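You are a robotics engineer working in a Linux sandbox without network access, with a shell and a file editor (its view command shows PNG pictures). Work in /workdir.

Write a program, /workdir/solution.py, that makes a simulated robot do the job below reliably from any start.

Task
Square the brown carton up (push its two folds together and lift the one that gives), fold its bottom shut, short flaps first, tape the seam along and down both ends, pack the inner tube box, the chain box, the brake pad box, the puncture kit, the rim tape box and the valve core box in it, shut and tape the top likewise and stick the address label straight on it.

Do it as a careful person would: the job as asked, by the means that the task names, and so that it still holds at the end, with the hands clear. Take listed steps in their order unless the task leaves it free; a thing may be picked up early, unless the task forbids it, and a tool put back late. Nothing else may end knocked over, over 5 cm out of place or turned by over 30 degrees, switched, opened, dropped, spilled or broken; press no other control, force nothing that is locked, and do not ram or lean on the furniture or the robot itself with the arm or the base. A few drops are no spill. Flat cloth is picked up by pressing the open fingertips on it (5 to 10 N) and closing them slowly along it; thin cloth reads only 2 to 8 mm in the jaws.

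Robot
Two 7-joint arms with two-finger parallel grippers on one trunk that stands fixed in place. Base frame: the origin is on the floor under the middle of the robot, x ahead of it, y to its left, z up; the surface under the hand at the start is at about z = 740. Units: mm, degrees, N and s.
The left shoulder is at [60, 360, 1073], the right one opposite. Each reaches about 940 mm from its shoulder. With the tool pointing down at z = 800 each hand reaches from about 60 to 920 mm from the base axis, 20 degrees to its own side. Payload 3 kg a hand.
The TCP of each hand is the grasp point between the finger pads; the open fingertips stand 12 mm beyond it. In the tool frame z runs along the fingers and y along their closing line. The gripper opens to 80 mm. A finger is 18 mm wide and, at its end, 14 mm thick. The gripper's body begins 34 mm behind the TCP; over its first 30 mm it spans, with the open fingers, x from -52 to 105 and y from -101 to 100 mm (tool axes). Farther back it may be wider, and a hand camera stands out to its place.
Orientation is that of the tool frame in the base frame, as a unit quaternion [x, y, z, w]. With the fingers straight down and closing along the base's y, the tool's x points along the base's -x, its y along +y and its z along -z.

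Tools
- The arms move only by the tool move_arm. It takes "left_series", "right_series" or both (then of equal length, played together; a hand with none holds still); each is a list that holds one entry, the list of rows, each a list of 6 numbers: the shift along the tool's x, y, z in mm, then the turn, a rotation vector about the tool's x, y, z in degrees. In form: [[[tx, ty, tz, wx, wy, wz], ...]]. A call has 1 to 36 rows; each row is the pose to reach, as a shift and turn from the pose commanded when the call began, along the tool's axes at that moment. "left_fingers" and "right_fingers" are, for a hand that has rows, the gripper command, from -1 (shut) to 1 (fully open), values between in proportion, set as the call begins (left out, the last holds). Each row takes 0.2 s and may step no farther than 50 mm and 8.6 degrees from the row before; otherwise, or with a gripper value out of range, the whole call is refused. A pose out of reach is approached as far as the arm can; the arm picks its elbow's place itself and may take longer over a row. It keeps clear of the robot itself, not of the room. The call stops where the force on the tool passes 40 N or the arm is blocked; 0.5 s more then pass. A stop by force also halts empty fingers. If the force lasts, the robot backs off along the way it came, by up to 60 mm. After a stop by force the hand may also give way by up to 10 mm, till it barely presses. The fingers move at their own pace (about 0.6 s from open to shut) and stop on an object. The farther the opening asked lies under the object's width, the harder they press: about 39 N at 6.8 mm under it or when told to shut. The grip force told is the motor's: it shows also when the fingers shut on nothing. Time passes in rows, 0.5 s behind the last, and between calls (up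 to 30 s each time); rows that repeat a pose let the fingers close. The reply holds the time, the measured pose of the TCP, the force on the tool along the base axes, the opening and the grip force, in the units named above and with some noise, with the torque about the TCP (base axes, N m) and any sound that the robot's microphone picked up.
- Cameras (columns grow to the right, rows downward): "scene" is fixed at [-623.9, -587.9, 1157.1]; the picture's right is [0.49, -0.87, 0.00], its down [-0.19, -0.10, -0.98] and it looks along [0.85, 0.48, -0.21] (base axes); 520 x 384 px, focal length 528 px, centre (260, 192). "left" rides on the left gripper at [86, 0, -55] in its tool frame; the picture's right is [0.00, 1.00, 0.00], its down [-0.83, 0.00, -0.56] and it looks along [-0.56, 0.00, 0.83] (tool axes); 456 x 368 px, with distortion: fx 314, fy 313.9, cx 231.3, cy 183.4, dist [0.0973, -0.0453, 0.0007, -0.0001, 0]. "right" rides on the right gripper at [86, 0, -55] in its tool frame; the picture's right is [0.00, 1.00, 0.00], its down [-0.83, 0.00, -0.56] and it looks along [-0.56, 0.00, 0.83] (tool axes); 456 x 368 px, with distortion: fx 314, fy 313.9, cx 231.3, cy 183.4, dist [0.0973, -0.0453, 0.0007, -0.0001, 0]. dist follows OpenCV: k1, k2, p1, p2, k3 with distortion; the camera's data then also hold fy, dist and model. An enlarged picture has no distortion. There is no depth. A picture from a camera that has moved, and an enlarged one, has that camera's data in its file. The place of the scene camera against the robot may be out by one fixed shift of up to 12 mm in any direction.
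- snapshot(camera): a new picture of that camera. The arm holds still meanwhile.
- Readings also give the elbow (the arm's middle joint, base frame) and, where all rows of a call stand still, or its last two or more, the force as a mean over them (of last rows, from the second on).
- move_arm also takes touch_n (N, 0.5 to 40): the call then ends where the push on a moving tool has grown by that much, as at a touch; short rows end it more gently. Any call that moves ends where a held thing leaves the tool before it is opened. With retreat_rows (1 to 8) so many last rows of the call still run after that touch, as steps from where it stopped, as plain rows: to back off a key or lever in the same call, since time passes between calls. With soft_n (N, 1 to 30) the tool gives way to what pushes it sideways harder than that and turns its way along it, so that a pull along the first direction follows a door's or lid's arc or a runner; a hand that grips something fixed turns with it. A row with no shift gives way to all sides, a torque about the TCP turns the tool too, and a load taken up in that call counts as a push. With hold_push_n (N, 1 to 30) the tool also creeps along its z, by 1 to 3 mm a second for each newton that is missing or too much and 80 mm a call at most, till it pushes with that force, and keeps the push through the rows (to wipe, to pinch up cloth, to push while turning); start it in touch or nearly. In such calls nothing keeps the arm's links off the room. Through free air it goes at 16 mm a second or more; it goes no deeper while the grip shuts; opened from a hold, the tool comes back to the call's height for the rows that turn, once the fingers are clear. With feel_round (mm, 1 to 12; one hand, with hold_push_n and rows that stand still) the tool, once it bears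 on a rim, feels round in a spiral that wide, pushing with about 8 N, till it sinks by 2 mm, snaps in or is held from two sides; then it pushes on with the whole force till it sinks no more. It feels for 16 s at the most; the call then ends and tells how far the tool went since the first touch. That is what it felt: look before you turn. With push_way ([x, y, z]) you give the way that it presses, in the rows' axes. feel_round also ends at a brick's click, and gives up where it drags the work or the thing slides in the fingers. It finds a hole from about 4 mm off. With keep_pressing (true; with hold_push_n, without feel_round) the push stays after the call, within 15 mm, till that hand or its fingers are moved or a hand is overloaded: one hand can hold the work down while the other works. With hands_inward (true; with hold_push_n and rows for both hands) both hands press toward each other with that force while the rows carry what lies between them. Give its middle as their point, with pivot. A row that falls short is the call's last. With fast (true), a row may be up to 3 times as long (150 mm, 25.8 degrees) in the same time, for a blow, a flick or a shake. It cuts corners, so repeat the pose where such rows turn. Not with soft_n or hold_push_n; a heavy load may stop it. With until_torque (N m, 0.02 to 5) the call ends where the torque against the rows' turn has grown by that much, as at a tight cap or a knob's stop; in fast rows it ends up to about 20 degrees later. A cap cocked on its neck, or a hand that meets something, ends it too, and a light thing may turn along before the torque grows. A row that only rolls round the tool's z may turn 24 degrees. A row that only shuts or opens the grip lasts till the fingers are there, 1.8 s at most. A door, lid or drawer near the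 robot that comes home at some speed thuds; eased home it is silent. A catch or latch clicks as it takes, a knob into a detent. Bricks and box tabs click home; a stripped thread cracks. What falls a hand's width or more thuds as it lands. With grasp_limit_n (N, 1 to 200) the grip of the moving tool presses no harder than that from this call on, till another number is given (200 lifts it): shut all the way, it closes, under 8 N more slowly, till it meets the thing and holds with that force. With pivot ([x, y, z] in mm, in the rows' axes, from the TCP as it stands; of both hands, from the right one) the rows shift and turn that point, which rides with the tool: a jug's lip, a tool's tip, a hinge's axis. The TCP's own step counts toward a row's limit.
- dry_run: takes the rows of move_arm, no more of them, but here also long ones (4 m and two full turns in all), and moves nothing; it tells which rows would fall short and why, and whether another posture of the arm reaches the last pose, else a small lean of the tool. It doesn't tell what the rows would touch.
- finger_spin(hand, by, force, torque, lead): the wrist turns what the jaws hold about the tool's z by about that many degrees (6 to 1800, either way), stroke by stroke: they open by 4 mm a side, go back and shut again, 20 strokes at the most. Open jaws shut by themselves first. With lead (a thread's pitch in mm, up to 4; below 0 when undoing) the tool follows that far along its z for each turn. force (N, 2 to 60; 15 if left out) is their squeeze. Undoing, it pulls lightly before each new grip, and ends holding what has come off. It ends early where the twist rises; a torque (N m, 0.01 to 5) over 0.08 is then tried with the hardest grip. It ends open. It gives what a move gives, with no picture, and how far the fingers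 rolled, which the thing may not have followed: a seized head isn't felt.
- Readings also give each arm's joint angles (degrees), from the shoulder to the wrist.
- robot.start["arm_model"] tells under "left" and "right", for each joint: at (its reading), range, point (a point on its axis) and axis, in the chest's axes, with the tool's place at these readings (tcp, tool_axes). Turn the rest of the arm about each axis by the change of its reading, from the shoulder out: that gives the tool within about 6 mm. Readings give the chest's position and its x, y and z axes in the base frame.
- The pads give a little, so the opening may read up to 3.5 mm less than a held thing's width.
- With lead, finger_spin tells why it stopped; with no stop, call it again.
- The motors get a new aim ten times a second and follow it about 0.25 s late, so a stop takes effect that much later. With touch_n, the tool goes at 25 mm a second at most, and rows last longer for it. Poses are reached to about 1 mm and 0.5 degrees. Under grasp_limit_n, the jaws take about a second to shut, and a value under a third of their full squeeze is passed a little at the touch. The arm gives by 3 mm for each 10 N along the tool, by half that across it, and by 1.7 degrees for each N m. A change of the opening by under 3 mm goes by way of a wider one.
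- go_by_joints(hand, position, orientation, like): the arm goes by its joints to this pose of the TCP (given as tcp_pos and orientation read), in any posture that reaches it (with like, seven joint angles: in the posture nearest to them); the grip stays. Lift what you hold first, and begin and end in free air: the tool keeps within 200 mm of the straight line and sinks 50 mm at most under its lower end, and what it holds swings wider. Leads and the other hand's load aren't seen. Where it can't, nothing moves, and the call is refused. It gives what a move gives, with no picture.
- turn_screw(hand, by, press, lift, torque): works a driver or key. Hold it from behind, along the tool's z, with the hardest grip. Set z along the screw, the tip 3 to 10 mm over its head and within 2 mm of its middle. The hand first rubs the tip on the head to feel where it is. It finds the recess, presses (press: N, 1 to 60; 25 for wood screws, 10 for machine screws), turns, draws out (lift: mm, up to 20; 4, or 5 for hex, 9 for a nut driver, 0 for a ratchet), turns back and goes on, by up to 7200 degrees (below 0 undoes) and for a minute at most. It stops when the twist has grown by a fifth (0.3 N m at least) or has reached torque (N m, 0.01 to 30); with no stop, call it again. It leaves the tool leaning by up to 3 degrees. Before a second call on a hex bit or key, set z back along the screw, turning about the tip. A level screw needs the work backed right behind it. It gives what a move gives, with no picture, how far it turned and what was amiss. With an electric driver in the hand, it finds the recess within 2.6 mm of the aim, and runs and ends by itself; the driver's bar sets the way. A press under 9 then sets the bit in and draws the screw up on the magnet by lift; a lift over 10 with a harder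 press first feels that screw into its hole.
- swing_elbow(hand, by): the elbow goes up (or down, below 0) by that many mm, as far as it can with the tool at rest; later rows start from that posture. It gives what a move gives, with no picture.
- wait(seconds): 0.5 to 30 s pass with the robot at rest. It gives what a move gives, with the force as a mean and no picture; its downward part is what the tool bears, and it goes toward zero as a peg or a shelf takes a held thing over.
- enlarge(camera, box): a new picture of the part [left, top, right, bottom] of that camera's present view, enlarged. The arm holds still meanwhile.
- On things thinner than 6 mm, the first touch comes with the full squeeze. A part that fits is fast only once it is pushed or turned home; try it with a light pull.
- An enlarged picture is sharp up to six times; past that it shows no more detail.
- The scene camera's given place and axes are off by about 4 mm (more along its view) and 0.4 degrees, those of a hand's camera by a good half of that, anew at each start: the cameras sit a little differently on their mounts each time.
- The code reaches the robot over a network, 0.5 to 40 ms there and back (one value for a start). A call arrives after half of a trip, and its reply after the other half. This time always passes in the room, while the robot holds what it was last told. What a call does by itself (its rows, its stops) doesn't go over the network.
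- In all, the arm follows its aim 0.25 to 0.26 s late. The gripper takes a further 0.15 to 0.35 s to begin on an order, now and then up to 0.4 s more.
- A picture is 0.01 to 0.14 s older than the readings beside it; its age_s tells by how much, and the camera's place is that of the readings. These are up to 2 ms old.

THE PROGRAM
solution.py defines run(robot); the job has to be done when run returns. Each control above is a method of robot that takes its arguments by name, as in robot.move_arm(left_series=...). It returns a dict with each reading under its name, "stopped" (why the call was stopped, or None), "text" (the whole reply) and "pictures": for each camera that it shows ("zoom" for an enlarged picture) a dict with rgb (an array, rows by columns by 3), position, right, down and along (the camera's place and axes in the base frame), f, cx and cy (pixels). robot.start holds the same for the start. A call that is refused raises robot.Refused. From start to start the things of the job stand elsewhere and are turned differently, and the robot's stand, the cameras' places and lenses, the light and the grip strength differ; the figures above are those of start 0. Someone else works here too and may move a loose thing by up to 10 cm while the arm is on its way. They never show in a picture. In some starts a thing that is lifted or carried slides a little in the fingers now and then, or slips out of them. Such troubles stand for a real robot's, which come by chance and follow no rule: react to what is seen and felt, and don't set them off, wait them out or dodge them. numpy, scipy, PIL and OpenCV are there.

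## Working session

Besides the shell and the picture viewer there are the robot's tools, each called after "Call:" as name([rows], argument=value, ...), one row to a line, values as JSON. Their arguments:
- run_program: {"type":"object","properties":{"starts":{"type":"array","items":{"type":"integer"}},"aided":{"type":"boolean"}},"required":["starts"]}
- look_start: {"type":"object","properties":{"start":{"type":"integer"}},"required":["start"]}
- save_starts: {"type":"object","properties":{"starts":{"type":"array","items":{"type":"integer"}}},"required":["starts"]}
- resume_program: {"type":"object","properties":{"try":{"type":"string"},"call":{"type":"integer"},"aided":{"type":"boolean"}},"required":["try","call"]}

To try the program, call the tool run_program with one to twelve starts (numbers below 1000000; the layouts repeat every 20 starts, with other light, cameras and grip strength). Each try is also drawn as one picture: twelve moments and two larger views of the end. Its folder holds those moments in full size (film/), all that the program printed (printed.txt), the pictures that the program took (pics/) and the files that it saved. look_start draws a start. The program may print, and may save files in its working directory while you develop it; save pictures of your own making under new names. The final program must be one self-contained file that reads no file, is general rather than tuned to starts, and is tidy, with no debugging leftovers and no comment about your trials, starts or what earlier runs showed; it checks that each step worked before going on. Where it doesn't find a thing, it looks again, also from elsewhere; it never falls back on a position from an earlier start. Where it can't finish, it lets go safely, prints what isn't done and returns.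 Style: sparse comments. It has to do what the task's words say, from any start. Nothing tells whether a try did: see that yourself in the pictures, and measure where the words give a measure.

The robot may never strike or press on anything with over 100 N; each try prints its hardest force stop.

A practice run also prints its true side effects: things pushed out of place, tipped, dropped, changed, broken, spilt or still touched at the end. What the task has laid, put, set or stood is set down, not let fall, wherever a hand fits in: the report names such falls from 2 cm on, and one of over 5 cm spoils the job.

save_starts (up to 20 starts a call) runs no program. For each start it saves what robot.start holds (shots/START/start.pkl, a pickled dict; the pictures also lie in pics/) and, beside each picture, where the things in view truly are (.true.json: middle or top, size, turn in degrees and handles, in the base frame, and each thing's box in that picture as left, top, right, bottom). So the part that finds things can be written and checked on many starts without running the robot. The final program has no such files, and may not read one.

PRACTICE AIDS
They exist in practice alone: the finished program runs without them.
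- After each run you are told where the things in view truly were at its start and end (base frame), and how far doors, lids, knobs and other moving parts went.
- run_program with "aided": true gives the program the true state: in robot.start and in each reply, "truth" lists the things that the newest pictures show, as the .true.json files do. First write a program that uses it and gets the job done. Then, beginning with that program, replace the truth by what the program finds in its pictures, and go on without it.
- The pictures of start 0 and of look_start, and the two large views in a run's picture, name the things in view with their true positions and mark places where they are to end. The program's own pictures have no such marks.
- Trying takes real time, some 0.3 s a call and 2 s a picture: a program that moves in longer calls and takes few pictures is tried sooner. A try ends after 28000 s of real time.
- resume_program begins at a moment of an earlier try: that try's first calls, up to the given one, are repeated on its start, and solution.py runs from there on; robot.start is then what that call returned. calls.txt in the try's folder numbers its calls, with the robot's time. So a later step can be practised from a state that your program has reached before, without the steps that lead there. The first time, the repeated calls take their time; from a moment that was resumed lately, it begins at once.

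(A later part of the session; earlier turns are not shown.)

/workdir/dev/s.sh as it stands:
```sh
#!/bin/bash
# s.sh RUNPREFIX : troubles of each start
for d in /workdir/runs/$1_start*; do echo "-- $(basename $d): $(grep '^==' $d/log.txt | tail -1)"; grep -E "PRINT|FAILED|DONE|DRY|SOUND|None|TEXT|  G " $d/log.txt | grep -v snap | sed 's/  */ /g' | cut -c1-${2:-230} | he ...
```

Call:
run_program(starts=[67,68,69,71,82,84,85,61,63,66], aided=true)

```text
start 67: the program ran to its end; ended at 790 s after 441 calls; force stops 1, the hardest at 40 N; side effects: none; picture: runs/076_start67/film.png
truly, at the start (base frame, mm): brown carton middle [523.0, 50.0, 742.0], turned -90.0 degrees; inner tube box middle [421.0, 241.0, 761.0], turned -175.0 degrees; brown carton inside top [478.0, 50.0, 818.0], turned -90.0 degrees; chain box middle [464.0, 352.0, 754.0], turned -82.0 degrees; brake pad box middle [733.0, 84.0, 755.0], turned -125.0 degrees; puncture kit middle [541.0, 359.0, 751.0], turned 92.0 degrees; rim tape box middle [610.0, 285.0, 752.0], turned 105.0 degrees; valve core box middle [765.0, 272.0, 752.0], turned 12.0 degrees; address label middle [523.0, -460.0, 815.0], turned -90.0 degrees; brown carton back wall middle [523.0, -100.0, 751.0], turned to 178.0 degrees (shut 90.0, open 0.0); brown carton back top flap middle [612.0, -100.0, 751.0], turned to 0.0 degrees (shut 90.0, open 0.0); brown carton back bottom flap middle [434.0, -100.0, 751.0], turned to 0.0 degrees (shut 90.0, open 0.0); brown carton right bottom flap middle [438.0, -135.0, 744.0], turned to -0.0 degrees (shut 90.0, open 0.0); red tape gun middle [552.0, -304.0, 769.0], turned 0.0 degrees; brown carton front top flap middle [612.0, 50.0, 742.0], turned to 0.0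 degrees (shut 90.0, open 0.0); brown carton left wall middle [523.0, 85.0, 748.0], turned to 2.0 degrees (shut 90.0, open 0.0)
truly, at the end (base frame, mm): brown carton middle [517.0, 106.0, 792.0], turned -162.0 degrees; chain box middle [495.0, 183.0, 799.0], turned -71.0 degrees; brown carton back top flap middle [478.0, 229.0, 873.0], turned to 39.5 degrees (shut 90.0, open 0.0); brown carton front top flap middle [510.0, 130.0, 872.0], turned to 41.8 degrees (shut 90.0, open 0.0); brown carton left top flap middle [564.0, 202.0, 842.0], turned to 86.3 degrees (shut 90.0, open 0.0); brown carton right top flap middle [424.0, 156.0, 842.0], turned to 86.0 degrees (shut 90.0, open 0.0); brown carton back wall middle [470.0, 252.0, 792.0], turned to 90.2 degrees (shut 90.0, open 0.0); brown carton left wall middle [600.0, 213.0, 792.0], turned to 89.8 degrees (shut 90.0, open 0.0); brown carton right wall middle [387.0, 145.0, 792.0], turned to 89.8 degrees (shut 90.0, open 0.0); sprocket spacer middle [653.0, 455.0, 755.0], turned -90.0 degrees; twelve-tooth sprocket middle [663.0, 540.0, 756.0], turned -90.0 degrees; sprocket spacer middle [728.0, 455.0, 755.0], turned -90.0 degrees
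truly, parts that move: brown carton back wall turns from 90 (shut) to 0 (open) degrees: 178 at the start, 45.3 to 178 on the way, 90.2 at the end; brown carton back top flap turns from 90 (shut) to 0 (open) degrees: 0 at the start, -120.1 to 90.3 on the way, 39.5 at the end; brown carton back bottom flap turns from 90 (shut) to 0 (open) degrees: 0 at the start, 0 to 90.2 on the way, 89.9 at the end; brown carton right bottom flap turns from 90 (shut) to 0 (open) degrees: -0 at the start, -0 to 161.6 on the way, 89.7 at the end; brown carton front top flap turns from 90 (shut) to 0 (open) degrees: 0 at the start, -117.3 to 90.3 on the way, 41.8 at the end; brown carton left wall turns from 90 (shut) to 0 (open) degrees: 2 at the start, 2 to 134.7 on the way, 89.8 at the end; brown carton right wall turns from 90 (shut) to 0 (open) degrees: 2 at the start, 2 to 90.9 on the way, 89.8 at the end; brown carton right top flap turns from 90 (shut) to 0 (open) degrees: -0 at the start, -122.3 to 131.1 on the way, 86 at the end
tape the bottom: stopped in row 18 (right hand): the held thing left the tool; the commanded pose is now the measured one
put the tape gun back: the fingers do not get round the tape gun
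put the tape gun back: the fingers do not get round the tape gun
put the tape gun back: stopped in row 2 (right hand): the force on the tool passed its limit at 40 N (the readings are from after the stop); the commanded pose is now the measured one
tape the top: the fingers do not get round the tape gun
tape the top: the fingers do not get round the tape gun
tape the top: the fingers do not get round the tape gun
tape the top: the fingers do not get round the tape gun
tape the top: the fingers do not get round the tape gun

start 68: the program ran to its end; ended at 579 s after 303 calls; force stops 0; side effects: none; picture: runs/076_start68/film.png
truly, at the start (base frame, mm): brown carton middle [573.0, 200.0, 742.0], turned -90.0 degrees; inner tube box middle [611.0, 465.0, 761.0], turned 97.0 degrees; brown carton inside top [528.0, 200.0, 818.0], turned -90.0 degrees; chain box middle [498.0, 470.0, 754.0], turned 3.0 degrees; brake pad box middle [804.0, 486.0, 755.0], turned -163.0 degrees; puncture kit middle [757.0, 402.0, 751.0], turned -172.0 degrees; rim tape box middle [759.0, 306.0, 752.0], turned 70.0 degrees; valve core box middle [705.0, 512.0, 752.0], turned 98.0 degrees; address label middle [573.0, -310.0, 815.0], turned -90.0 degrees; brown carton back bottom flap middle [484.0, 50.0, 751.0], turned to 0.0 degrees (shut 90.0, open 0.0); brown carton right bottom flap middle [488.0, 15.0, 744.0], turned to -0.0 degrees (shut 90.0, open 0.0); brown carton back wall middle [573.0, 50.0, 751.0], turned to 178.0 degrees (shut 90.0, open 0.0); brown carton left bottom flap middle [488.0, 235.0, 748.0], turned to 0.0 degrees (shut 90.0, open 0.0); brown carton right wall middle [573.0, 15.0, 744.0], turned to 2.0 degrees (shut 90.0, open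 0.0); brown carton front bottom flap middle [484.0, 200.0, 742.0], turned to 0.0 degrees (shut 90.0, open 0.0); brown carton left wall middle [573.0, 235.0, 748.0], turned to 2.0 degrees (shut 90.0, open 0.0)
truly, at the end (base frame, mm): brown carton middle [578.0, 75.0, 793.0], turned -81.0 degrees; inner tube box middle [611.0, 465.0, 761.0], turned 97.0 degrees; brown carton inside top [502.0, 63.0, 748.0], turned -81.0 degrees; chain box middle [498.0, 470.0, 754.0], turned 3.0 degrees; brake pad box middle [888.0, 487.0, 755.0], turned -164.0 degrees; puncture kit middle [539.0, 14.0, 759.0], turned -176.0 degrees; rim tape box middle [477.0, -5.0, 759.0], turned 7.0 degrees; valve core box middle [455.0, 108.0, 759.0], turned 11.0 degrees; address label middle [573.0, -310.0, 815.0], turned -90.0 degrees; brown carton right top flap middle [525.0, -83.0, 856.0], turned to -64.1 degrees (shut 90.0, open 0.0); brown carton left top flap middle [480.0, 206.0, 857.0], turned to -62.4 degrees (shut 90.0, open 0.0); brown carton front top flap middle [611.0, 79.0, 863.0], turned to -59.6 degrees (shut 90.0, open 0.0); brown carton back top flap middle [394.0, 44.0, 863.0], turned to -59.0 degrees (shut 90.0, open 0.0); brown carton right wall middle [519.0, -49.0, 793.0], turned to 88.9 degrees (shut 90.0, open 0.0); brown carton left wall middle [486.0, 173.0, 793.0], turned to 88.9 degrees (shut 90.0, open 0.0); brown carton back wall middle [427.0, 49.0, 792.0], turned to 91.1 degrees (shut 90.0, open 0.0)
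truly, parts that move: brown carton back bottom flap turns from 90 (shut) to 0 (open) degrees: 0 at the start, 0 to 90.1 on the way, 89.8 at the end; brown carton right bottom flap turns from 90 (shut) to 0 (open) degrees: -0 at the start, -0 to 168.6 on the way, 89.8 at the end; brown carton back wall turns from 90 (shut) to 0 (open) degrees: 178 at the start, 45 to 178 on the way, 91.1 at the end; brown carton left bottom flap turns from 90 (shut) to 0 (open) degrees: 0 at the start, 0 to 158.2 on the way, 89.8 at the end; brown carton right wall turns from 90 (shut) to 0 (open) degrees: 2 at the start, 2 to 135 on the way, 88.9 at the end; brown carton front bottom flap turns from 90 (shut) to 0 (open) degrees: 0 at the start, 0 to 90.3 on the way, 90.1 at the end; brown carton left wall turns from 90 (shut) to 0 (open) degrees: 2 at the start, 2 to 135 on the way, 88.9 at the end; brown carton left top flap turns from 90 (shut) to 0 (open) degrees: 0 at the start, -120.4 to 0 on the way, -62.4 at the end
pack the brake pad box: the left hand fell short of a pose
pack the brake pad box: the left hand fell short of a pose
pack the brake pad box: the left hand fell short of a pose
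pack the brake pad box: the left hand fell short of a pose
pack the brake pad box: the left hand fell short of a pose

start 69: the program ran to its end; ended at 1010 s after 563 calls; force stops 2, the hardest at 40 N; side effects: none; picture: runs/076_start69/film.png
truly, at the start (base frame, mm): brown carton middle [548.0, 39.0, 742.0], turned -89.0 degrees; inner tube box middle [458.0, 243.0, 761.0], turned 160.0 degrees; brown carton inside top [503.0, 38.0, 818.0], turned -89.0 degrees; chain box middle [603.0, 344.0, 754.0], turned 57.0 degrees; brake pad box middle [655.0, 219.0, 755.0], turned -19.0 degrees; puncture kit middle [722.0, 103.0, 751.0], turned 87.0 degrees; rim tape box middle [502.0, 363.0, 752.0], turned 92.0 degrees; valve core box middle [706.0, 355.0, 752.0], turned 22.0 degrees; address label middle [607.0, -446.0, 815.0], turned -95.0 degrees; brown carton back bottom flap middle [462.0, -113.0, 751.0], turned to 0.0 degrees (shut 90.0, open 0.0); brown carton back wall middle [551.0, -111.0, 751.0], turned to 178.0 degrees (shut 90.0, open 0.0); brown carton right bottom flap middle [467.0, -148.0, 744.0], turned to -0.0 degrees (shut 90.0, open 0.0); brown carton front bottom flap middle [459.0, 37.0, 742.0], turned to 0.0 degrees (shut 90.0, open 0.0); brown carton left bottom flap middle [462.0, 72.0, 748.0], turned to 0.0 degrees (shut 90.0, open 0.0); brown carton back top flap middle [640.0, -109.0, 751.0], turned to 0.0 degrees (shut 90.0, open 0.0); brown carton left wall middle [547.0, 74.0, 748.0], turned to 2.0 degrees (shut 90.0, open 0.0)
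truly, at the end (base frame, mm): brown carton middle [583.0, -30.0, 792.0], turned -163.0 degrees; address label middle [577.0, 13.0, 845.0], turned -70.0 degrees; brown carton front top flap middle [572.0, 7.0, 843.0], turned to 90.2 degrees (shut 90.0, open 0.0); brown carton back top flap middle [547.0, 80.0, 843.0], turned to 90.2 degrees (shut 90.0, open 0.0); brown carton right top flap middle [489.0, 23.0, 839.0], turned to 89.9 degrees (shut 90.0, open 0.0); brown carton left top flap middle [631.0, 64.0, 839.0], turned to 89.9 degrees (shut 90.0, open 0.0); brown carton back wall middle [536.0, 117.0, 792.0], turned to 91.4 degrees (shut 90.0, open 0.0); brown carton right wall middle [453.0, 12.0, 792.0], turned to 88.6 degrees (shut 90.0, open 0.0); brown carton left wall middle [667.0, 76.0, 792.0], turned to 88.6 degrees (shut 90.0, open 0.0); brown carton back bottom flap middle [547.0, 80.0, 742.0], turned to 90.0 degrees (shut 90.0, open 0.0); red tape gun middle [611.0, -315.0, 769.0], turned 8.0 degrees; sprocket spacer middle [653.0, 455.0, 755.0], turned -90.0 degrees; leaflet middle [875.0, 20.0, 873.0], turned -90.0 degrees
truly, parts that move: brown carton back bottom flap turns from 90 (shut) to 0 (open) degrees: 0 at the start, 0 to 90.2 on the way, 90 at the end; brown carton back wall turns from 90 (shut) to 0 (open) degrees: 178 at the start, 45.5 to 178 on the way, 91.4 at the end; brown carton right bottom flap turns from 90 (shut) to 0 (open) degrees: -0 at the start, -0 to 162.9 on the way, 89.7 at the end; brown carton front bottom flap turns from 90 (shut) to 0 (open) degrees: 0 at the start, 0 to 90.3 on the way, 90 at the end; brown carton left bottom flap turns from 90 (shut) to 0 (open) degrees: 0 at the start, -0.1 to 164.1 on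 the way, 89.7 at the end; brown carton back top flap turns from 90 (shut) to 0 (open) degrees: 0 at the start, -119.5 to 90.3 on the way, 90.2 at the end; brown carton left wall turns from 90 (shut) to 0 (open) degrees: 2 at the start, 2 to 134.5 on the way, 88.6 at the end; brown carton right wall turns from 90 (shut) to 0 (open) degrees: 2 at the start, 2 to 90.1 on the way, 88.6 at the end
square the carton: the squared carton is not to be seen
square the carton: stopped in row 4 (right hand): the force on the tool passed its limit at 40 N (the readings are from after the stop); the commanded pose is now the measured one
turn it upright: stopped in row 4 (right hand): the force on the tool passed its limit at 40 N (the readings are from after the stop); the commanded pose is now the measured one
pack the inner tube box: stopped in row 11 (left hand): the held thing left the tool; the commanded pose is now the measured one
pack the chain box: stopped in row 8 (left hand): the held thing left the tool; the commanded pose is now the measured one

start 71: the program ran to its end; ended at 782 s after 427 calls; force stops 0; side effects: none; picture: runs/076_start71/film.png
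truly, at the start (base frame, mm): brown carton middle [532.0, 92.0, 742.0], turned -84.0 degrees; inner tube box middle [473.0, 282.0, 761.0], turned -176.0 degrees; brown carton inside top [488.0, 88.0, 818.0], turned -84.0 degrees; chain box middle [505.0, 400.0, 754.0], turned -157.0 degrees; brake pad box middle [812.0, 355.0, 755.0], turned 7.0 degrees; puncture kit middle [708.0, 306.0, 751.0], turned 72.0 degrees; rim tape box middle [617.0, 313.0, 752.0], turned 52.0 degrees; valve core box middle [719.0, 132.0, 752.0], turned 26.0 degrees; address label middle [559.0, -399.0, 815.0], turned -88.0 degrees; brown carton back wall middle [547.0, -57.0, 751.0], turned to 178.0 degrees (shut 90.0, open 0.0); brown carton right wall middle [550.0, -93.0, 744.0], turned to 2.0 degrees (shut 90.0, open 0.0); brown carton back bottom flap middle [458.0, -66.0, 751.0], turned to 0.0 degrees (shut 90.0, open 0.0); brown carton right bottom flap middle [466.0, -101.0, 744.0], turned to -0.0 degrees (shut 90.0, open 0.0); brown carton back top flap middle [635.0, -49.0, 751.0], turned to 0.0 degrees (shut 90.0, open 0.0); brown carton right top flap middle [635.0, -84.0, 744.0], turned to -0.0 degrees (shut 90.0, open 0.0); brown carton front bottom flap middle [444.0, 83.0, 742.0], turned to 0.0 degrees (shut 90.0, open 0.0)
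truly, at the end (base frame, mm): brown carton middle [568.0, 19.0, 792.0], turned -164.0 degrees; address label middle [551.0, 59.0, 845.0], turned -75.0 degrees; brown carton front top flap middle [557.0, 56.0, 843.0], turned to 90.2 degrees (shut 90.0, open 0.0); brown carton back top flap middle [531.0, 129.0, 843.0], turned to 90.2 degrees (shut 90.0, open 0.0); brown carton right top flap middle [473.0, 73.0, 839.0], turned to 89.9 degrees (shut 90.0, open 0.0); brown carton left top flap middle [615.0, 112.0, 839.0], turned to 89.9 degrees (shut 90.0, open 0.0); brown carton back wall middle [520.0, 165.0, 792.0], turned to 92.0 degrees (shut 90.0, open 0.0); brown carton right wall middle [437.0, 61.0, 792.0], turned to 88.0 degrees (shut 90.0, open 0.0); brown carton left wall middle [651.0, 123.0, 792.0], turned to 88.0 degrees (shut 90.0, open 0.0); red tape gun middle [649.0, -271.0, 769.0], turned -1.0 degrees
truly, parts that move: brown carton back wall turns from 90 (shut) to 0 (open) degrees: 178 at the start, 47.2 to 178 on the way, 92 at the end; brown carton right wall turns from 90 (shut) to 0 (open) degrees: 2 at the start, 2 to 132.8 on the way, 88 at the end; brown carton back bottom flap turns from 90 (shut) to 0 (open) degrees: 0 at the start, 0 to 90.3 on the way, 90 at the end; brown carton right bottom flap turns from 90 (shut) to 0 (open) degrees: -0 at the start, -0 to 162.6 on the way, 89.7 at the end; brown carton back top flap turns from 90 (shut) to 0 (open) degrees: 0 at the start, -117.3 to 90.3 on the way, 90.2 at the end; brown carton right top flap turns from 90 (shut) to 0 (open) degrees: -0 at the start, -120.3 to 123.4 on the way, 89.9 at the end; brown carton front bottom flap turns from 90 (shut) to 0 (open) degrees: 0 at the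 start, 0 to 90.3 on the way, 90 at the end; brown carton left bottom flap turns from 90 (shut) to 0 (open) degrees: 0 at the start, 0 to 163.7 on the way, 89.7 at the end

start 82: the program ran to its end; ended at 709 s after 384 calls; force stops 4, the hardest at 48 N; side effects: rim tape box was let fall 2 cm into its place; picture: runs/076_start82/film.png
truly, at the start (base frame, mm): brown carton middle [423.0, 100.0, 742.0], turned -90.0 degrees; inner tube box middle [420.0, 412.0, 761.0], turned 117.0 degrees; brown carton inside top [378.0, 100.0, 818.0], turned -90.0 degrees; chain box middle [314.0, 415.0, 754.0], turned 84.0 degrees; brake pad box middle [600.0, 31.0, 755.0], turned -131.0 degrees; puncture kit middle [638.0, 167.0, 751.0], turned -103.0 degrees; rim tape box middle [671.0, 353.0, 752.0], turned 76.0 degrees; valve core box middle [512.0, 381.0, 752.0], turned -127.0 degrees; address label middle [423.0, -410.0, 815.0], turned -90.0 degrees; brown carton back top flap middle [512.0, -50.0, 751.0], turned to 0.0 degrees (shut 90.0, open 0.0); brown carton back wall middle [423.0, -50.0, 751.0], turned to 178.0 degrees (shut 90.0, open 0.0); red tape gun middle [452.0, -255.0, 769.0], turned 0.0 degrees; brown carton back bottom flap middle [334.0, -50.0, 751.0], turned to 0.0 degrees (shut 90.0, open 0.0); leaflet middle [787.0, 25.0, 873.0], turned -90.0 degrees; brown carton front top flap middle [512.0, 100.0, 742.0], turned to 0.0 degrees (shut 90.0, open 0.0); brown carton left top flap middle [508.0, 135.0, 748.0], turned to 0.0 degrees (shut 90.0, open 0.0)
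truly, at the end (base frame, mm): brown carton middle [459.0, -12.0, 792.0], turned -89.0 degrees; inner tube box middle [390.0, -4.0, 775.0], turned 180.0 degrees; chain box middle [382.0, -56.0, 792.0], turned -3.0 degrees; brake pad box middle [436.0, 58.0, 786.0], turned 93.0 degrees; puncture kit middle [419.0, -67.0, 758.0], turned 178.0 degrees; rim tape box middle [353.0, -71.0, 759.0], turned 87.0 degrees; valve core box middle [348.0, 44.0, 759.0], turned -179.0 degrees; address label middle [423.0, -410.0, 815.0], turned -90.0 degrees; brown carton left top flap middle [382.0, 67.0, 862.0], turned to 53.0 degrees (shut 90.0, open 0.0); brown carton right top flap middle [382.0, -92.0, 857.0], turned to 62.6 degrees (shut 90.0, open 0.0); brown carton front top flap middle [492.0, -11.0, 863.0], turned to -59.2 degrees (shut 90.0, open 0.0); brown carton back top flap middle [271.0, -18.0, 860.0], turned to -63.0 degrees (shut 90.0, open 0.0); brown carton left wall middle [381.0, 97.0, 792.0], turned to 88.4 degrees (shut 90.0, open 0.0); brown carton right wall middle [383.0, -126.0, 792.0], turned to 88.4 degrees (shut 90.0, open 0.0); red tape gun middle [456.0, -254.0, 769.0], turned -3.0 degrees; brown carton back wall middle [305.0, -17.0, 792.0], turned to 91.6 degrees (shut 90.0, open 0.0)
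truly, parts that move: brown carton back top flap turns from 90 (shut) to 0 (open) degrees: 0 at the start, -123 to 2.4 on the way, -63 at the end; brown carton back wall turns from 90 (shut) to 0 (open) degrees: 178 at the start, 45 to 178 on the way, 91.6 at the end; brown carton back bottom flap turns from 90 (shut) to 0 (open) degrees: 0 at the start, 0 to 90 on the way, 90 at the end; brown carton front top flap turns from 90 (shut) to 0 (open) degrees: 0 at the start, -116.1 to 1.4 on the way, -59.2 at the end; brown carton left top flap turns from 90 (shut) to 0 (open) degrees: 0 at the start, -122.3 to 102.4 on the way, 53 at the end; brown carton left wall turns from 90 (shut) to 0 (open) degrees: 2 at the start, 2 to 135 on the way, 88.4 at the end; brown carton left bottom flap turns from 90 (shut) to 0 (open) degrees: 0 at the start, 0 to 160.8 on the way, 89.7 at the end; brown carton right top flap turns from 90 (shut) to 0 (open) degrees: -0 at the start, -125.7 to 115 on the way, 62.6 at the end
square the carton: the squared carton is not to be seen
pack the brake pad box: stopped in row 9 (left hand): the held thing left the tool; the commanded pose is now the measured one
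fold the short top flaps: stopped in row 34 (left hand): the force on the tool passed its limit at 48 N (the readings are from after the stop); the commanded pose is now the measured one
fold the short top flaps: stopped in row 18 (left hand): the force on the tool passed its limit at 42 N (the readings are from after the stop); the commanded pose is now the measured one
fold the short top flaps: the left hand fell short of a pose
fold the short top flaps: stopped in row 18 (left hand): the force on the tool passed its limit at 41 N (the readings are from after the stop); the commanded pose is now the measured one
fold the short top flaps: stopped in row 17 (left hand): the force on the tool passed its limit at 45 N (the readings are from after the stop); the commanded pose is now the measured one

start 84: the program ran to its end; ended at 840 s after 464 calls; force stops 0; side effects: none; picture: runs/076_start84/film.png
truly, at the start (base frame, mm): brown carton middle [404.0, 204.0, 742.0], turned -82.0 degrees; inner tube box middle [377.0, 395.0, 761.0], turned 9.0 degrees; brown carton inside top [360.0, 198.0, 818.0], turned -82.0 degrees; chain box middle [406.0, 530.0, 754.0], turned -107.0 degrees; brake pad box middle [512.0, 382.0, 755.0], turned 7.0 degrees; puncture kit middle [612.0, 189.0, 751.0], turned 119.0 degrees; rim tape box middle [594.0, 298.0, 752.0], turned -118.0 degrees; valve core box middle [692.0, 466.0, 752.0], turned -10.0 degrees; address label middle [488.0, -325.0, 815.0], turned -84.0 degrees; leaflet middle [787.0, 152.0, 873.0], turned -94.0 degrees; brown carton back top flap middle [512.0, 67.0, 751.0], turned to 0.0 degrees (shut 90.0, open 0.0); red tape gun middle [483.0, -126.0, 769.0], turned 5.0 degrees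; brown carton back wall middle [424.0, 56.0, 751.0], turned to 178.0 degrees (shut 90.0, open 0.0); brown carton left wall middle [400.0, 239.0, 748.0], turned to 2.0 degrees (shut 90.0, open 0.0); brown carton left bottom flap middle [316.0, 228.0, 748.0], turned to 0.0 degrees (shut 90.0, open 0.0); brown carton left top flap middle [484.0, 250.0, 748.0], turned to 0.0 degrees (shut 90.0, open 0.0)
truly, at the end (base frame, mm): brown carton middle [513.0, 104.0, 792.0], turned -163.0 degrees; address label middle [502.0, 144.0, 845.0], turned -71.0 degrees; brown carton back top flap middle [477.0, 214.0, 843.0], turned to 90.2 degrees (shut 90.0, open 0.0); brown carton front top flap middle [502.0, 141.0, 843.0], turned to 90.2 degrees (shut 90.0, open 0.0); brown carton left top flap middle [560.0, 198.0, 839.0], turned to 89.9 degrees (shut 90.0, open 0.0); brown carton right top flap middle [419.0, 156.0, 839.0], turned to 89.9 degrees (shut 90.0, open 0.0); brown carton back wall middle [465.0, 250.0, 792.0], turned to 91.2 degrees (shut 90.0, open 0.0); brown carton left wall middle [596.0, 210.0, 792.0], turned to 88.8 degrees (shut 90.0, open 0.0); brown carton right wall middle [383.0, 144.0, 792.0], turned to 88.8 degrees (shut 90.0, open 0.0); red tape gun middle [489.0, -119.0, 769.0], turned 5.0 degrees; leaflet middle [787.0, 152.0, 873.0], turned -94.0 degrees; sprocket spacer middle [553.0, 605.0, 755.0], turned -90.0 degrees
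truly, parts that move: brown carton back top flap turns from 90 (shut) to 0 (open) degrees: 0 at the start, -114.9 to 90.3 on the way, 90.2 at the end; brown carton back wall turns from 90 (shut) to 0 (open) degrees: 178 at the start, 45.9 to 178 on the way, 91.2 at the end; brown carton left wall turns from 90 (shut) to 0 (open) degrees: 2 at the start, 2 to 134.1 on the way, 88.8 at the end; brown carton left bottom flap turns from 90 (shut) to 0 (open) degrees: 0 at the start, 0 to 163.3 on the way, 89.7 at the end; brown carton left top flap turns from 90 (shut) to 0 (open) degrees: 0 at the start, -129.5 to 136.4 on the way, 89.9 at the end; brown carton front bottom flap turns from 90 (shut) to 0 (open) degrees: 0 at the start, 0 to 90.3 on the way, 90 at the end; brown carton front top flap turns from 90 (shut) to 0 (open) degrees: 0 at the start, -120 to 90.5 on the way, 90.2 at the end; brown carton right wall turns from 90 (shut) to 0 (open) degrees: 2 at the start, 2 to 91.9 on the way, 88.8 at the end
pack the chain box: stopped in row 17 (left hand): the held thing left the tool; the commanded pose is now the measured one

start 85: the program ran to its end; ended at 839 s after 444 calls; force stops 0; side effects: none; picture: runs/076_start85/film.png
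truly, at the start (base frame, mm): inner tube box middle [412.0, 304.0, 761.0], turned 0.0 degrees; brown carton inside top [623.0, 91.0, 818.0], turned 175.0 degrees; chain box middle [429.0, 430.0, 754.0], turned -27.0 degrees; brake pad box middle [334.0, 416.0, 755.0], turned -89.0 degrees; puncture kit middle [533.0, 291.0, 751.0], turned -79.0 degrees; rim tape box middle [613.0, 366.0, 752.0], turned -67.0 degrees; valve core box middle [750.0, 275.0, 752.0], turned 67.0 degrees; address label middle [434.0, -405.0, 815.0], turned -102.0 degrees; brown carton left top flap middle [647.0, -41.0, 748.0], turned to 0.0 degrees (shut 90.0, open 0.0); brown carton front top flap middle [612.0, -42.0, 742.0], turned to 0.0 degrees (shut 90.0, open 0.0); brown carton left wall middle [654.0, 43.0, 748.0], turned to 2.0 degrees (shut 90.0, open 0.0); brown carton back top flap middle [463.0, -30.0, 751.0], turned to 0.0 degrees (shut 90.0, open 0.0); brown carton back wall middle [470.0, 59.0, 751.0], turned to 178.0 degrees (shut 90.0, open 0.0); brown carton right top flap middle [428.0, -23.0, 744.0], turned to -0.0 degrees (shut 90.0, open 0.0); brown carton left bottom flap middle [661.0, 128.0, 748.0], turned to 0.0 degrees (shut 90.0, open 0.0); brown carton front bottom flap middle [627.0, 135.0, 742.0], turned to 0.0 degrees (shut 90.0, open 0.0)
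truly, at the end (base frame, mm): brown carton middle [558.0, 17.0, 792.0], turned -162.0 degrees; address label middle [544.0, 60.0, 845.0], turned -72.0 degrees; brown carton front top flap middle [547.0, 54.0, 843.0], turned to 90.2 degrees (shut 90.0, open 0.0); brown carton back top flap middle [523.0, 127.0, 843.0], turned to 90.2 degrees (shut 90.0, open 0.0); brown carton right top flap middle [464.0, 69.0, 839.0], turned to 89.9 degrees (shut 90.0, open 0.0); brown carton left top flap middle [605.0, 113.0, 839.0], turned to 89.9 degrees (shut 90.0, open 0.0); brown carton back wall middle [511.0, 164.0, 792.0], turned to 90.5 degrees (shut 90.0, open 0.0); brown carton right wall middle [428.0, 57.0, 792.0], turned to 89.5 degrees (shut 90.0, open 0.0); brown carton left wall middle [641.0, 124.0, 792.0], turned to 89.5 degrees (shut 90.0, open 0.0); red tape gun middle [498.0, -263.0, 769.0], turned 1.0 degrees; sprocket spacer middle [603.0, 505.0, 755.0], turned -90.0 degrees; leaflet middle [869.0, -9.0, 873.0], turned -84.0 degrees
truly, parts that move: brown carton left top flap turns from 90 (shut) to 0 (open) degrees: 0 at the start, -123.9 to 132.4 on the way, 89.9 at the end; brown carton front top flap turns from 90 (shut) to 0 (open) degrees: 0 at the start, -115.2 to 90.5 on the way, 90.2 at the end; brown carton left wall turns from 90 (shut) to 0 (open) degrees: 2 at the start, 2 to 133.8 on the way, 89.5 at the end; brown carton back top flap turns from 90 (shut) to 0 (open) degrees: 0 at the start, -118.1 to 90.3 on the way, 90.2 at the end; brown carton back wall turns from 90 (shut) to 0 (open) degrees: 178 at the start, 46.2 to 178 on the way, 90.5 at the end; brown carton right top flap turns from 90 (shut) to 0 (open) degrees: -0 at the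 start, -123.4 to 133.5 on the way, 89.9 at the end; brown carton left bottom flap turns from 90 (shut) to 0 (open) degrees: 0 at the start, 0 to 162.8 on the way, 89.7 at the end; brown carton front bottom flap turns from 90 (shut) to 0 (open) degrees: 0 at the start, 0 to 90.3 on the way, 90 at the end

start 61: the program ran to its end; ended at 795 s after 443 calls; force stops 0; side effects: none; picture: runs/076_start61/film.png
truly, at the start (base frame, mm): inner tube box middle [402.0, 183.0, 761.0], turned 5.0 degrees; brown carton inside top [458.0, -22.0, 818.0], turned -74.0 degrees; chain box middle [365.0, 294.0, 754.0], turned 157.0 degrees; brake pad box middle [528.0, 175.0, 755.0], turned -5.0 degrees; puncture kit middle [512.0, 277.0, 751.0], turned -67.0 degrees; rim tape box middle [669.0, 108.0, 752.0], turned -6.0 degrees; valve core box middle [762.0, 182.0, 752.0], turned -117.0 degrees; address label middle [470.0, -504.0, 815.0], turned -99.0 degrees; sprocket spacer middle [603.0, 405.0, 755.0], turned -90.0 degrees; sprocket spacer middle [678.0, 405.0, 755.0], turned -90.0 degrees; twelve-tooth sprocket middle [613.0, 490.0, 756.0], turned -90.0 degrees; spacer rest middle [678.0, 448.0, 747.0], turned -90.0 degrees; sprocket spacer middle [753.0, 405.0, 755.0], turned -90.0 degrees; brown carton back top flap middle [627.0, -130.0, 751.0], turned to 0.0 degrees (shut 90.0, open 0.0); brown carton back wall middle [542.0, -154.0, 751.0], turned to 178.0 degrees (shut 90.0, open 0.0); sprocket spacer middle [748.0, 490.0, 755.0], turned -90.0 degrees
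truly, at the end (base frame, mm): brown carton middle [513.0, -49.0, 792.0], turned -163.0 degrees; address label middle [505.0, -7.0, 845.0], turned -72.0 degrees; brown carton back top flap middle [477.0, 61.0, 843.0], turned to 90.2 degrees (shut 90.0, open 0.0); brown carton front top flap middle [501.0, -13.0, 843.0], turned to 90.2 degrees (shut 90.0, open 0.0); brown carton left top flap middle [560.0, 46.0, 839.0], turned to 89.9 degrees (shut 90.0, open 0.0); brown carton right top flap middle [419.0, 2.0, 839.0], turned to 89.9 degrees (shut 90.0, open 0.0); brown carton back wall middle [465.0, 97.0, 792.0], turned to 90.7 degrees (shut 90.0, open 0.0); brown carton left wall middle [596.0, 57.0, 792.0], turned to 89.3 degrees (shut 90.0, open 0.0); brown carton right wall middle [382.0, -9.0, 792.0], turned to 89.3 degrees (shut 90.0, open 0.0); red tape gun middle [547.0, -330.0, 769.0], turned 0.0 degrees; sprocket spacer middle [603.0, 405.0, 755.0], turned -90.0 degrees
truly, parts that move: brown carton back top flap turns from 90 (shut) to 0 (open) degrees: 0 at the start, -120.7 to 90.3 on the way, 90.2 at the end; brown carton back wall turns from 90 (shut) to 0 (open) degrees: 178 at the start, 45.8 to 178 on the way, 90.7 at the end; brown carton back bottom flap turns from 90 (shut) to 0 (open) degrees: 0 at the start, 0 to 90 on the way, 90 at the end; brown carton right bottom flap turns from 90 (shut) to 0 (open) degrees: -0 at the start, -0 to 161.4 on the way, 89.7 at the end; brown carton left top flap turns from 90 (shut) to 0 (open) degrees: 0 at the start, -124.6 to 133.9 on the way, 89.9 at the end; brown carton left wall turns from 90 (shut) to 0 (open) degrees: 2 at the start, 2 to 134.2 on the way, 89.3 at the end; brown carton front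 top flap turns from 90 (shut) to 0 (open) degrees: 0 at the start, -116.4 to 90.5 on the way, 90.2 at the end; brown carton left bottom flap turns from 90 (shut) to 0 (open) degrees: 0 at the start, 0 to 165.2 on the way, 89.7 at the end

start 63: the program ran to its end; ended at 844 s after 462 calls; force stops 0; side effects: none; picture: runs/076_start63/film.png
truly, at the start (base frame, mm): brown carton middle [477.0, 198.0, 742.0], turned -87.0 degrees; inner tube box middle [482.0, 362.0, 761.0], turned 4.0 degrees; brown carton inside top [432.0, 196.0, 818.0], turned -87.0 degrees; chain box middle [464.0, 495.0, 754.0], turned 89.0 degrees; brake pad box middle [741.0, 302.0, 755.0], turned -36.0 degrees; puncture kit middle [718.0, 463.0, 751.0], turned 20.0 degrees; rim tape box middle [586.0, 462.0, 752.0], turned 34.0 degrees; valve core box middle [612.0, 377.0, 752.0], turned 158.0 degrees; address label middle [470.0, -314.0, 815.0], turned -80.0 degrees; brown carton back bottom flap middle [395.0, 44.0, 751.0], turned to 0.0 degrees (shut 90.0, open 0.0); brown carton back wall middle [484.0, 48.0, 751.0], turned to 178.0 degrees (shut 90.0, open 0.0); brown carton front bottom flap middle [388.0, 194.0, 742.0], turned to 0.0 degrees (shut 90.0, open 0.0); brown carton back top flap middle [572.0, 52.0, 751.0], turned to 0.0 degrees (shut 90.0, open 0.0); brown carton left bottom flap middle [390.0, 229.0, 748.0], turned to 0.0 degrees (shut 90.0, open 0.0); brown carton left wall middle [475.0, 233.0, 748.0], turned to 2.0 degrees (shut 90.0, open 0.0); sprocket spacer middle [653.0, 605.0, 755.0], turned -90.0 degrees
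truly, at the end (base frame, mm): brown carton middle [517.0, 103.0, 792.0], turned -164.0 degrees; address label middle [504.0, 144.0, 845.0], turned -73.0 degrees; brown carton back top flap middle [482.0, 213.0, 843.0], turned to 90.2 degrees (shut 90.0, open 0.0); brown carton front top flap middle [506.0, 140.0, 843.0], turned to 90.2 degrees (shut 90.0, open 0.0); brown carton left top flap middle [565.0, 196.0, 839.0], turned to 89.9 degrees (shut 90.0, open 0.0); brown carton right top flap middle [423.0, 156.0, 839.0], turned to 89.9 degrees (shut 90.0, open 0.0); brown carton back wall middle [471.0, 250.0, 792.0], turned to 91.2 degrees (shut 90.0, open 0.0); brown carton left wall middle [601.0, 208.0, 792.0], turned to 88.8 degrees (shut 90.0, open 0.0); brown carton right wall middle [387.0, 145.0, 792.0], turned to 88.8 degrees (shut 90.0, open 0.0); brown carton back bottom flap middle [482.0, 213.0, 742.0], turned to 90.0 degrees (shut 90.0, open 0.0); red tape gun middle [587.0, -137.0, 769.0], turned -12.0 degrees
truly, parts that move: brown carton back bottom flap turns from 90 (shut) to 0 (open) degrees: 0 at the start, 0 to 90.3 on the way, 90 at the end; brown carton back wall turns from 90 (shut) to 0 (open) degrees: 178 at the start, 47.3 to 178 on the way, 91.2 at the end; brown carton front bottom flap turns from 90 (shut) to 0 (open) degrees: 0 at the start, 0 to 90.3 on the way, 90 at the end; brown carton back top flap turns from 90 (shut) to 0 (open) degrees: 0 at the start, -116.5 to 90.3 on the way, 90.2 at the end; brown carton left bottom flap turns from 90 (shut) to 0 (open) degrees: 0 at the start, 0 to 164.4 on the way, 89.7 at the end; brown carton left wall turns from 90 (shut) to 0 (open) degrees: 2 at the start, 2 to 132.7 on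 the way, 88.8 at the end; brown carton left top flap turns from 90 (shut) to 0 (open) degrees: 0 at the start, -125.2 to 135.1 on the way, 89.9 at the end; brown carton front top flap turns from 90 (shut) to 0 (open) degrees: 0 at the start, -115.3 to 90.4 on the way, 90.2 at the end
pack the chain box: stopped in row 8 (left hand): the held thing left the tool; the commanded pose is now the measured one

start 66: the program ran to its end; ended at 811 s after 444 calls; force stops 0; side effects: none; picture: runs/076_start66/film.png
truly, at the start (base frame, mm): brown carton middle [523.0, 50.0, 742.0], turned -90.0 degrees; inner tube box middle [485.0, 224.0, 761.0], turned -27.0 degrees; brown carton inside top [478.0, 50.0, 818.0], turned -90.0 degrees; chain box middle [431.0, 352.0, 754.0], turned 154.0 degrees; brake pad box middle [736.0, 32.0, 755.0], turned -70.0 degrees; puncture kit middle [566.0, 339.0, 751.0], turned -139.0 degrees; rim tape box middle [756.0, 309.0, 752.0], turned 124.0 degrees; valve core box middle [705.0, 174.0, 752.0], turned -65.0 degrees; address label middle [523.0, -460.0, 815.0], turned -90.0 degrees; sprocket spacer middle [653.0, 455.0, 755.0], turned -90.0 degrees; brown carton back wall middle [523.0, -100.0, 751.0], turned to 178.0 degrees (shut 90.0, open 0.0); brown carton back bottom flap middle [434.0, -100.0, 751.0], turned to 0.0 degrees (shut 90.0, open 0.0); brown carton back top flap middle [612.0, -100.0, 751.0], turned to 0.0 degrees (shut 90.0, open 0.0); sprocket spacer middle [728.0, 455.0, 755.0], turned -90.0 degrees; twelve-tooth sprocket middle [663.0, 540.0, 756.0], turned -90.0 degrees; red tape gun middle [552.0, -305.0, 769.0], turned 0.0 degrees
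truly, at the end (base frame, mm): brown carton middle [539.0, 13.0, 792.0], turned -163.0 degrees; address label middle [524.0, 54.0, 845.0], turned -73.0 degrees; brown carton back top flap middle [504.0, 123.0, 843.0], turned to 90.1 degrees (shut 90.0, open 0.0); brown carton front top flap middle [528.0, 49.0, 843.0], turned to 90.2 degrees (shut 90.0, open 0.0); brown carton right top flap middle [445.0, 65.0, 839.0], turned to 89.9 degrees (shut 90.0, open 0.0); brown carton left top flap middle [586.0, 107.0, 839.0], turned to 89.9 degrees (shut 90.0, open 0.0); brown carton back wall middle [492.0, 159.0, 792.0], turned to 90.8 degrees (shut 90.0, open 0.0); brown carton right wall middle [409.0, 53.0, 792.0], turned to 89.2 degrees (shut 90.0, open 0.0); brown carton left wall middle [623.0, 119.0, 792.0], turned to 89.2 degrees (shut 90.0, open 0.0); red tape gun middle [552.0, -306.0, 769.0], turned -1.0 degrees; sprocket spacer middle [653.0, 455.0, 755.0], turned -90.0 degrees
truly, parts that move: brown carton back wall turns from 90 (shut) to 0 (open) degrees: 178 at the start, 45.3 to 178 on the way, 90.8 at the end; brown carton back bottom flap turns from 90 (shut) to 0 (open) degrees: 0 at the start, 0 to 90.3 on the way, 90 at the end; brown carton back top flap turns from 90 (shut) to 0 (open) degrees: 0 at the start, -119.3 to 90.3 on the way, 90.1 at the end; brown carton right bottom flap turns from 90 (shut) to 0 (open) degrees: -0 at the start, -0 to 162 on the way, 89.7 at the end; brown carton right wall turns from 90 (shut) to 0 (open) degrees: 2 at the start, 2 to 89.9 on the way, 89.2 at the end; brown carton right top flap turns from 90 (shut) to 0 (open) degrees: -0 at the start, -122.7 to 133.9 on the way, 89.9 at the end; brown carton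 left wall turns from 90 (shut) to 0 (open) degrees: 2 at the start, 2 to 134.7 on the way, 89.2 at the end; brown carton left top flap turns from 90 (shut) to 0 (open) degrees: 0 at the start, -122.4 to 129.4 on the way, 89.9 at the end
```

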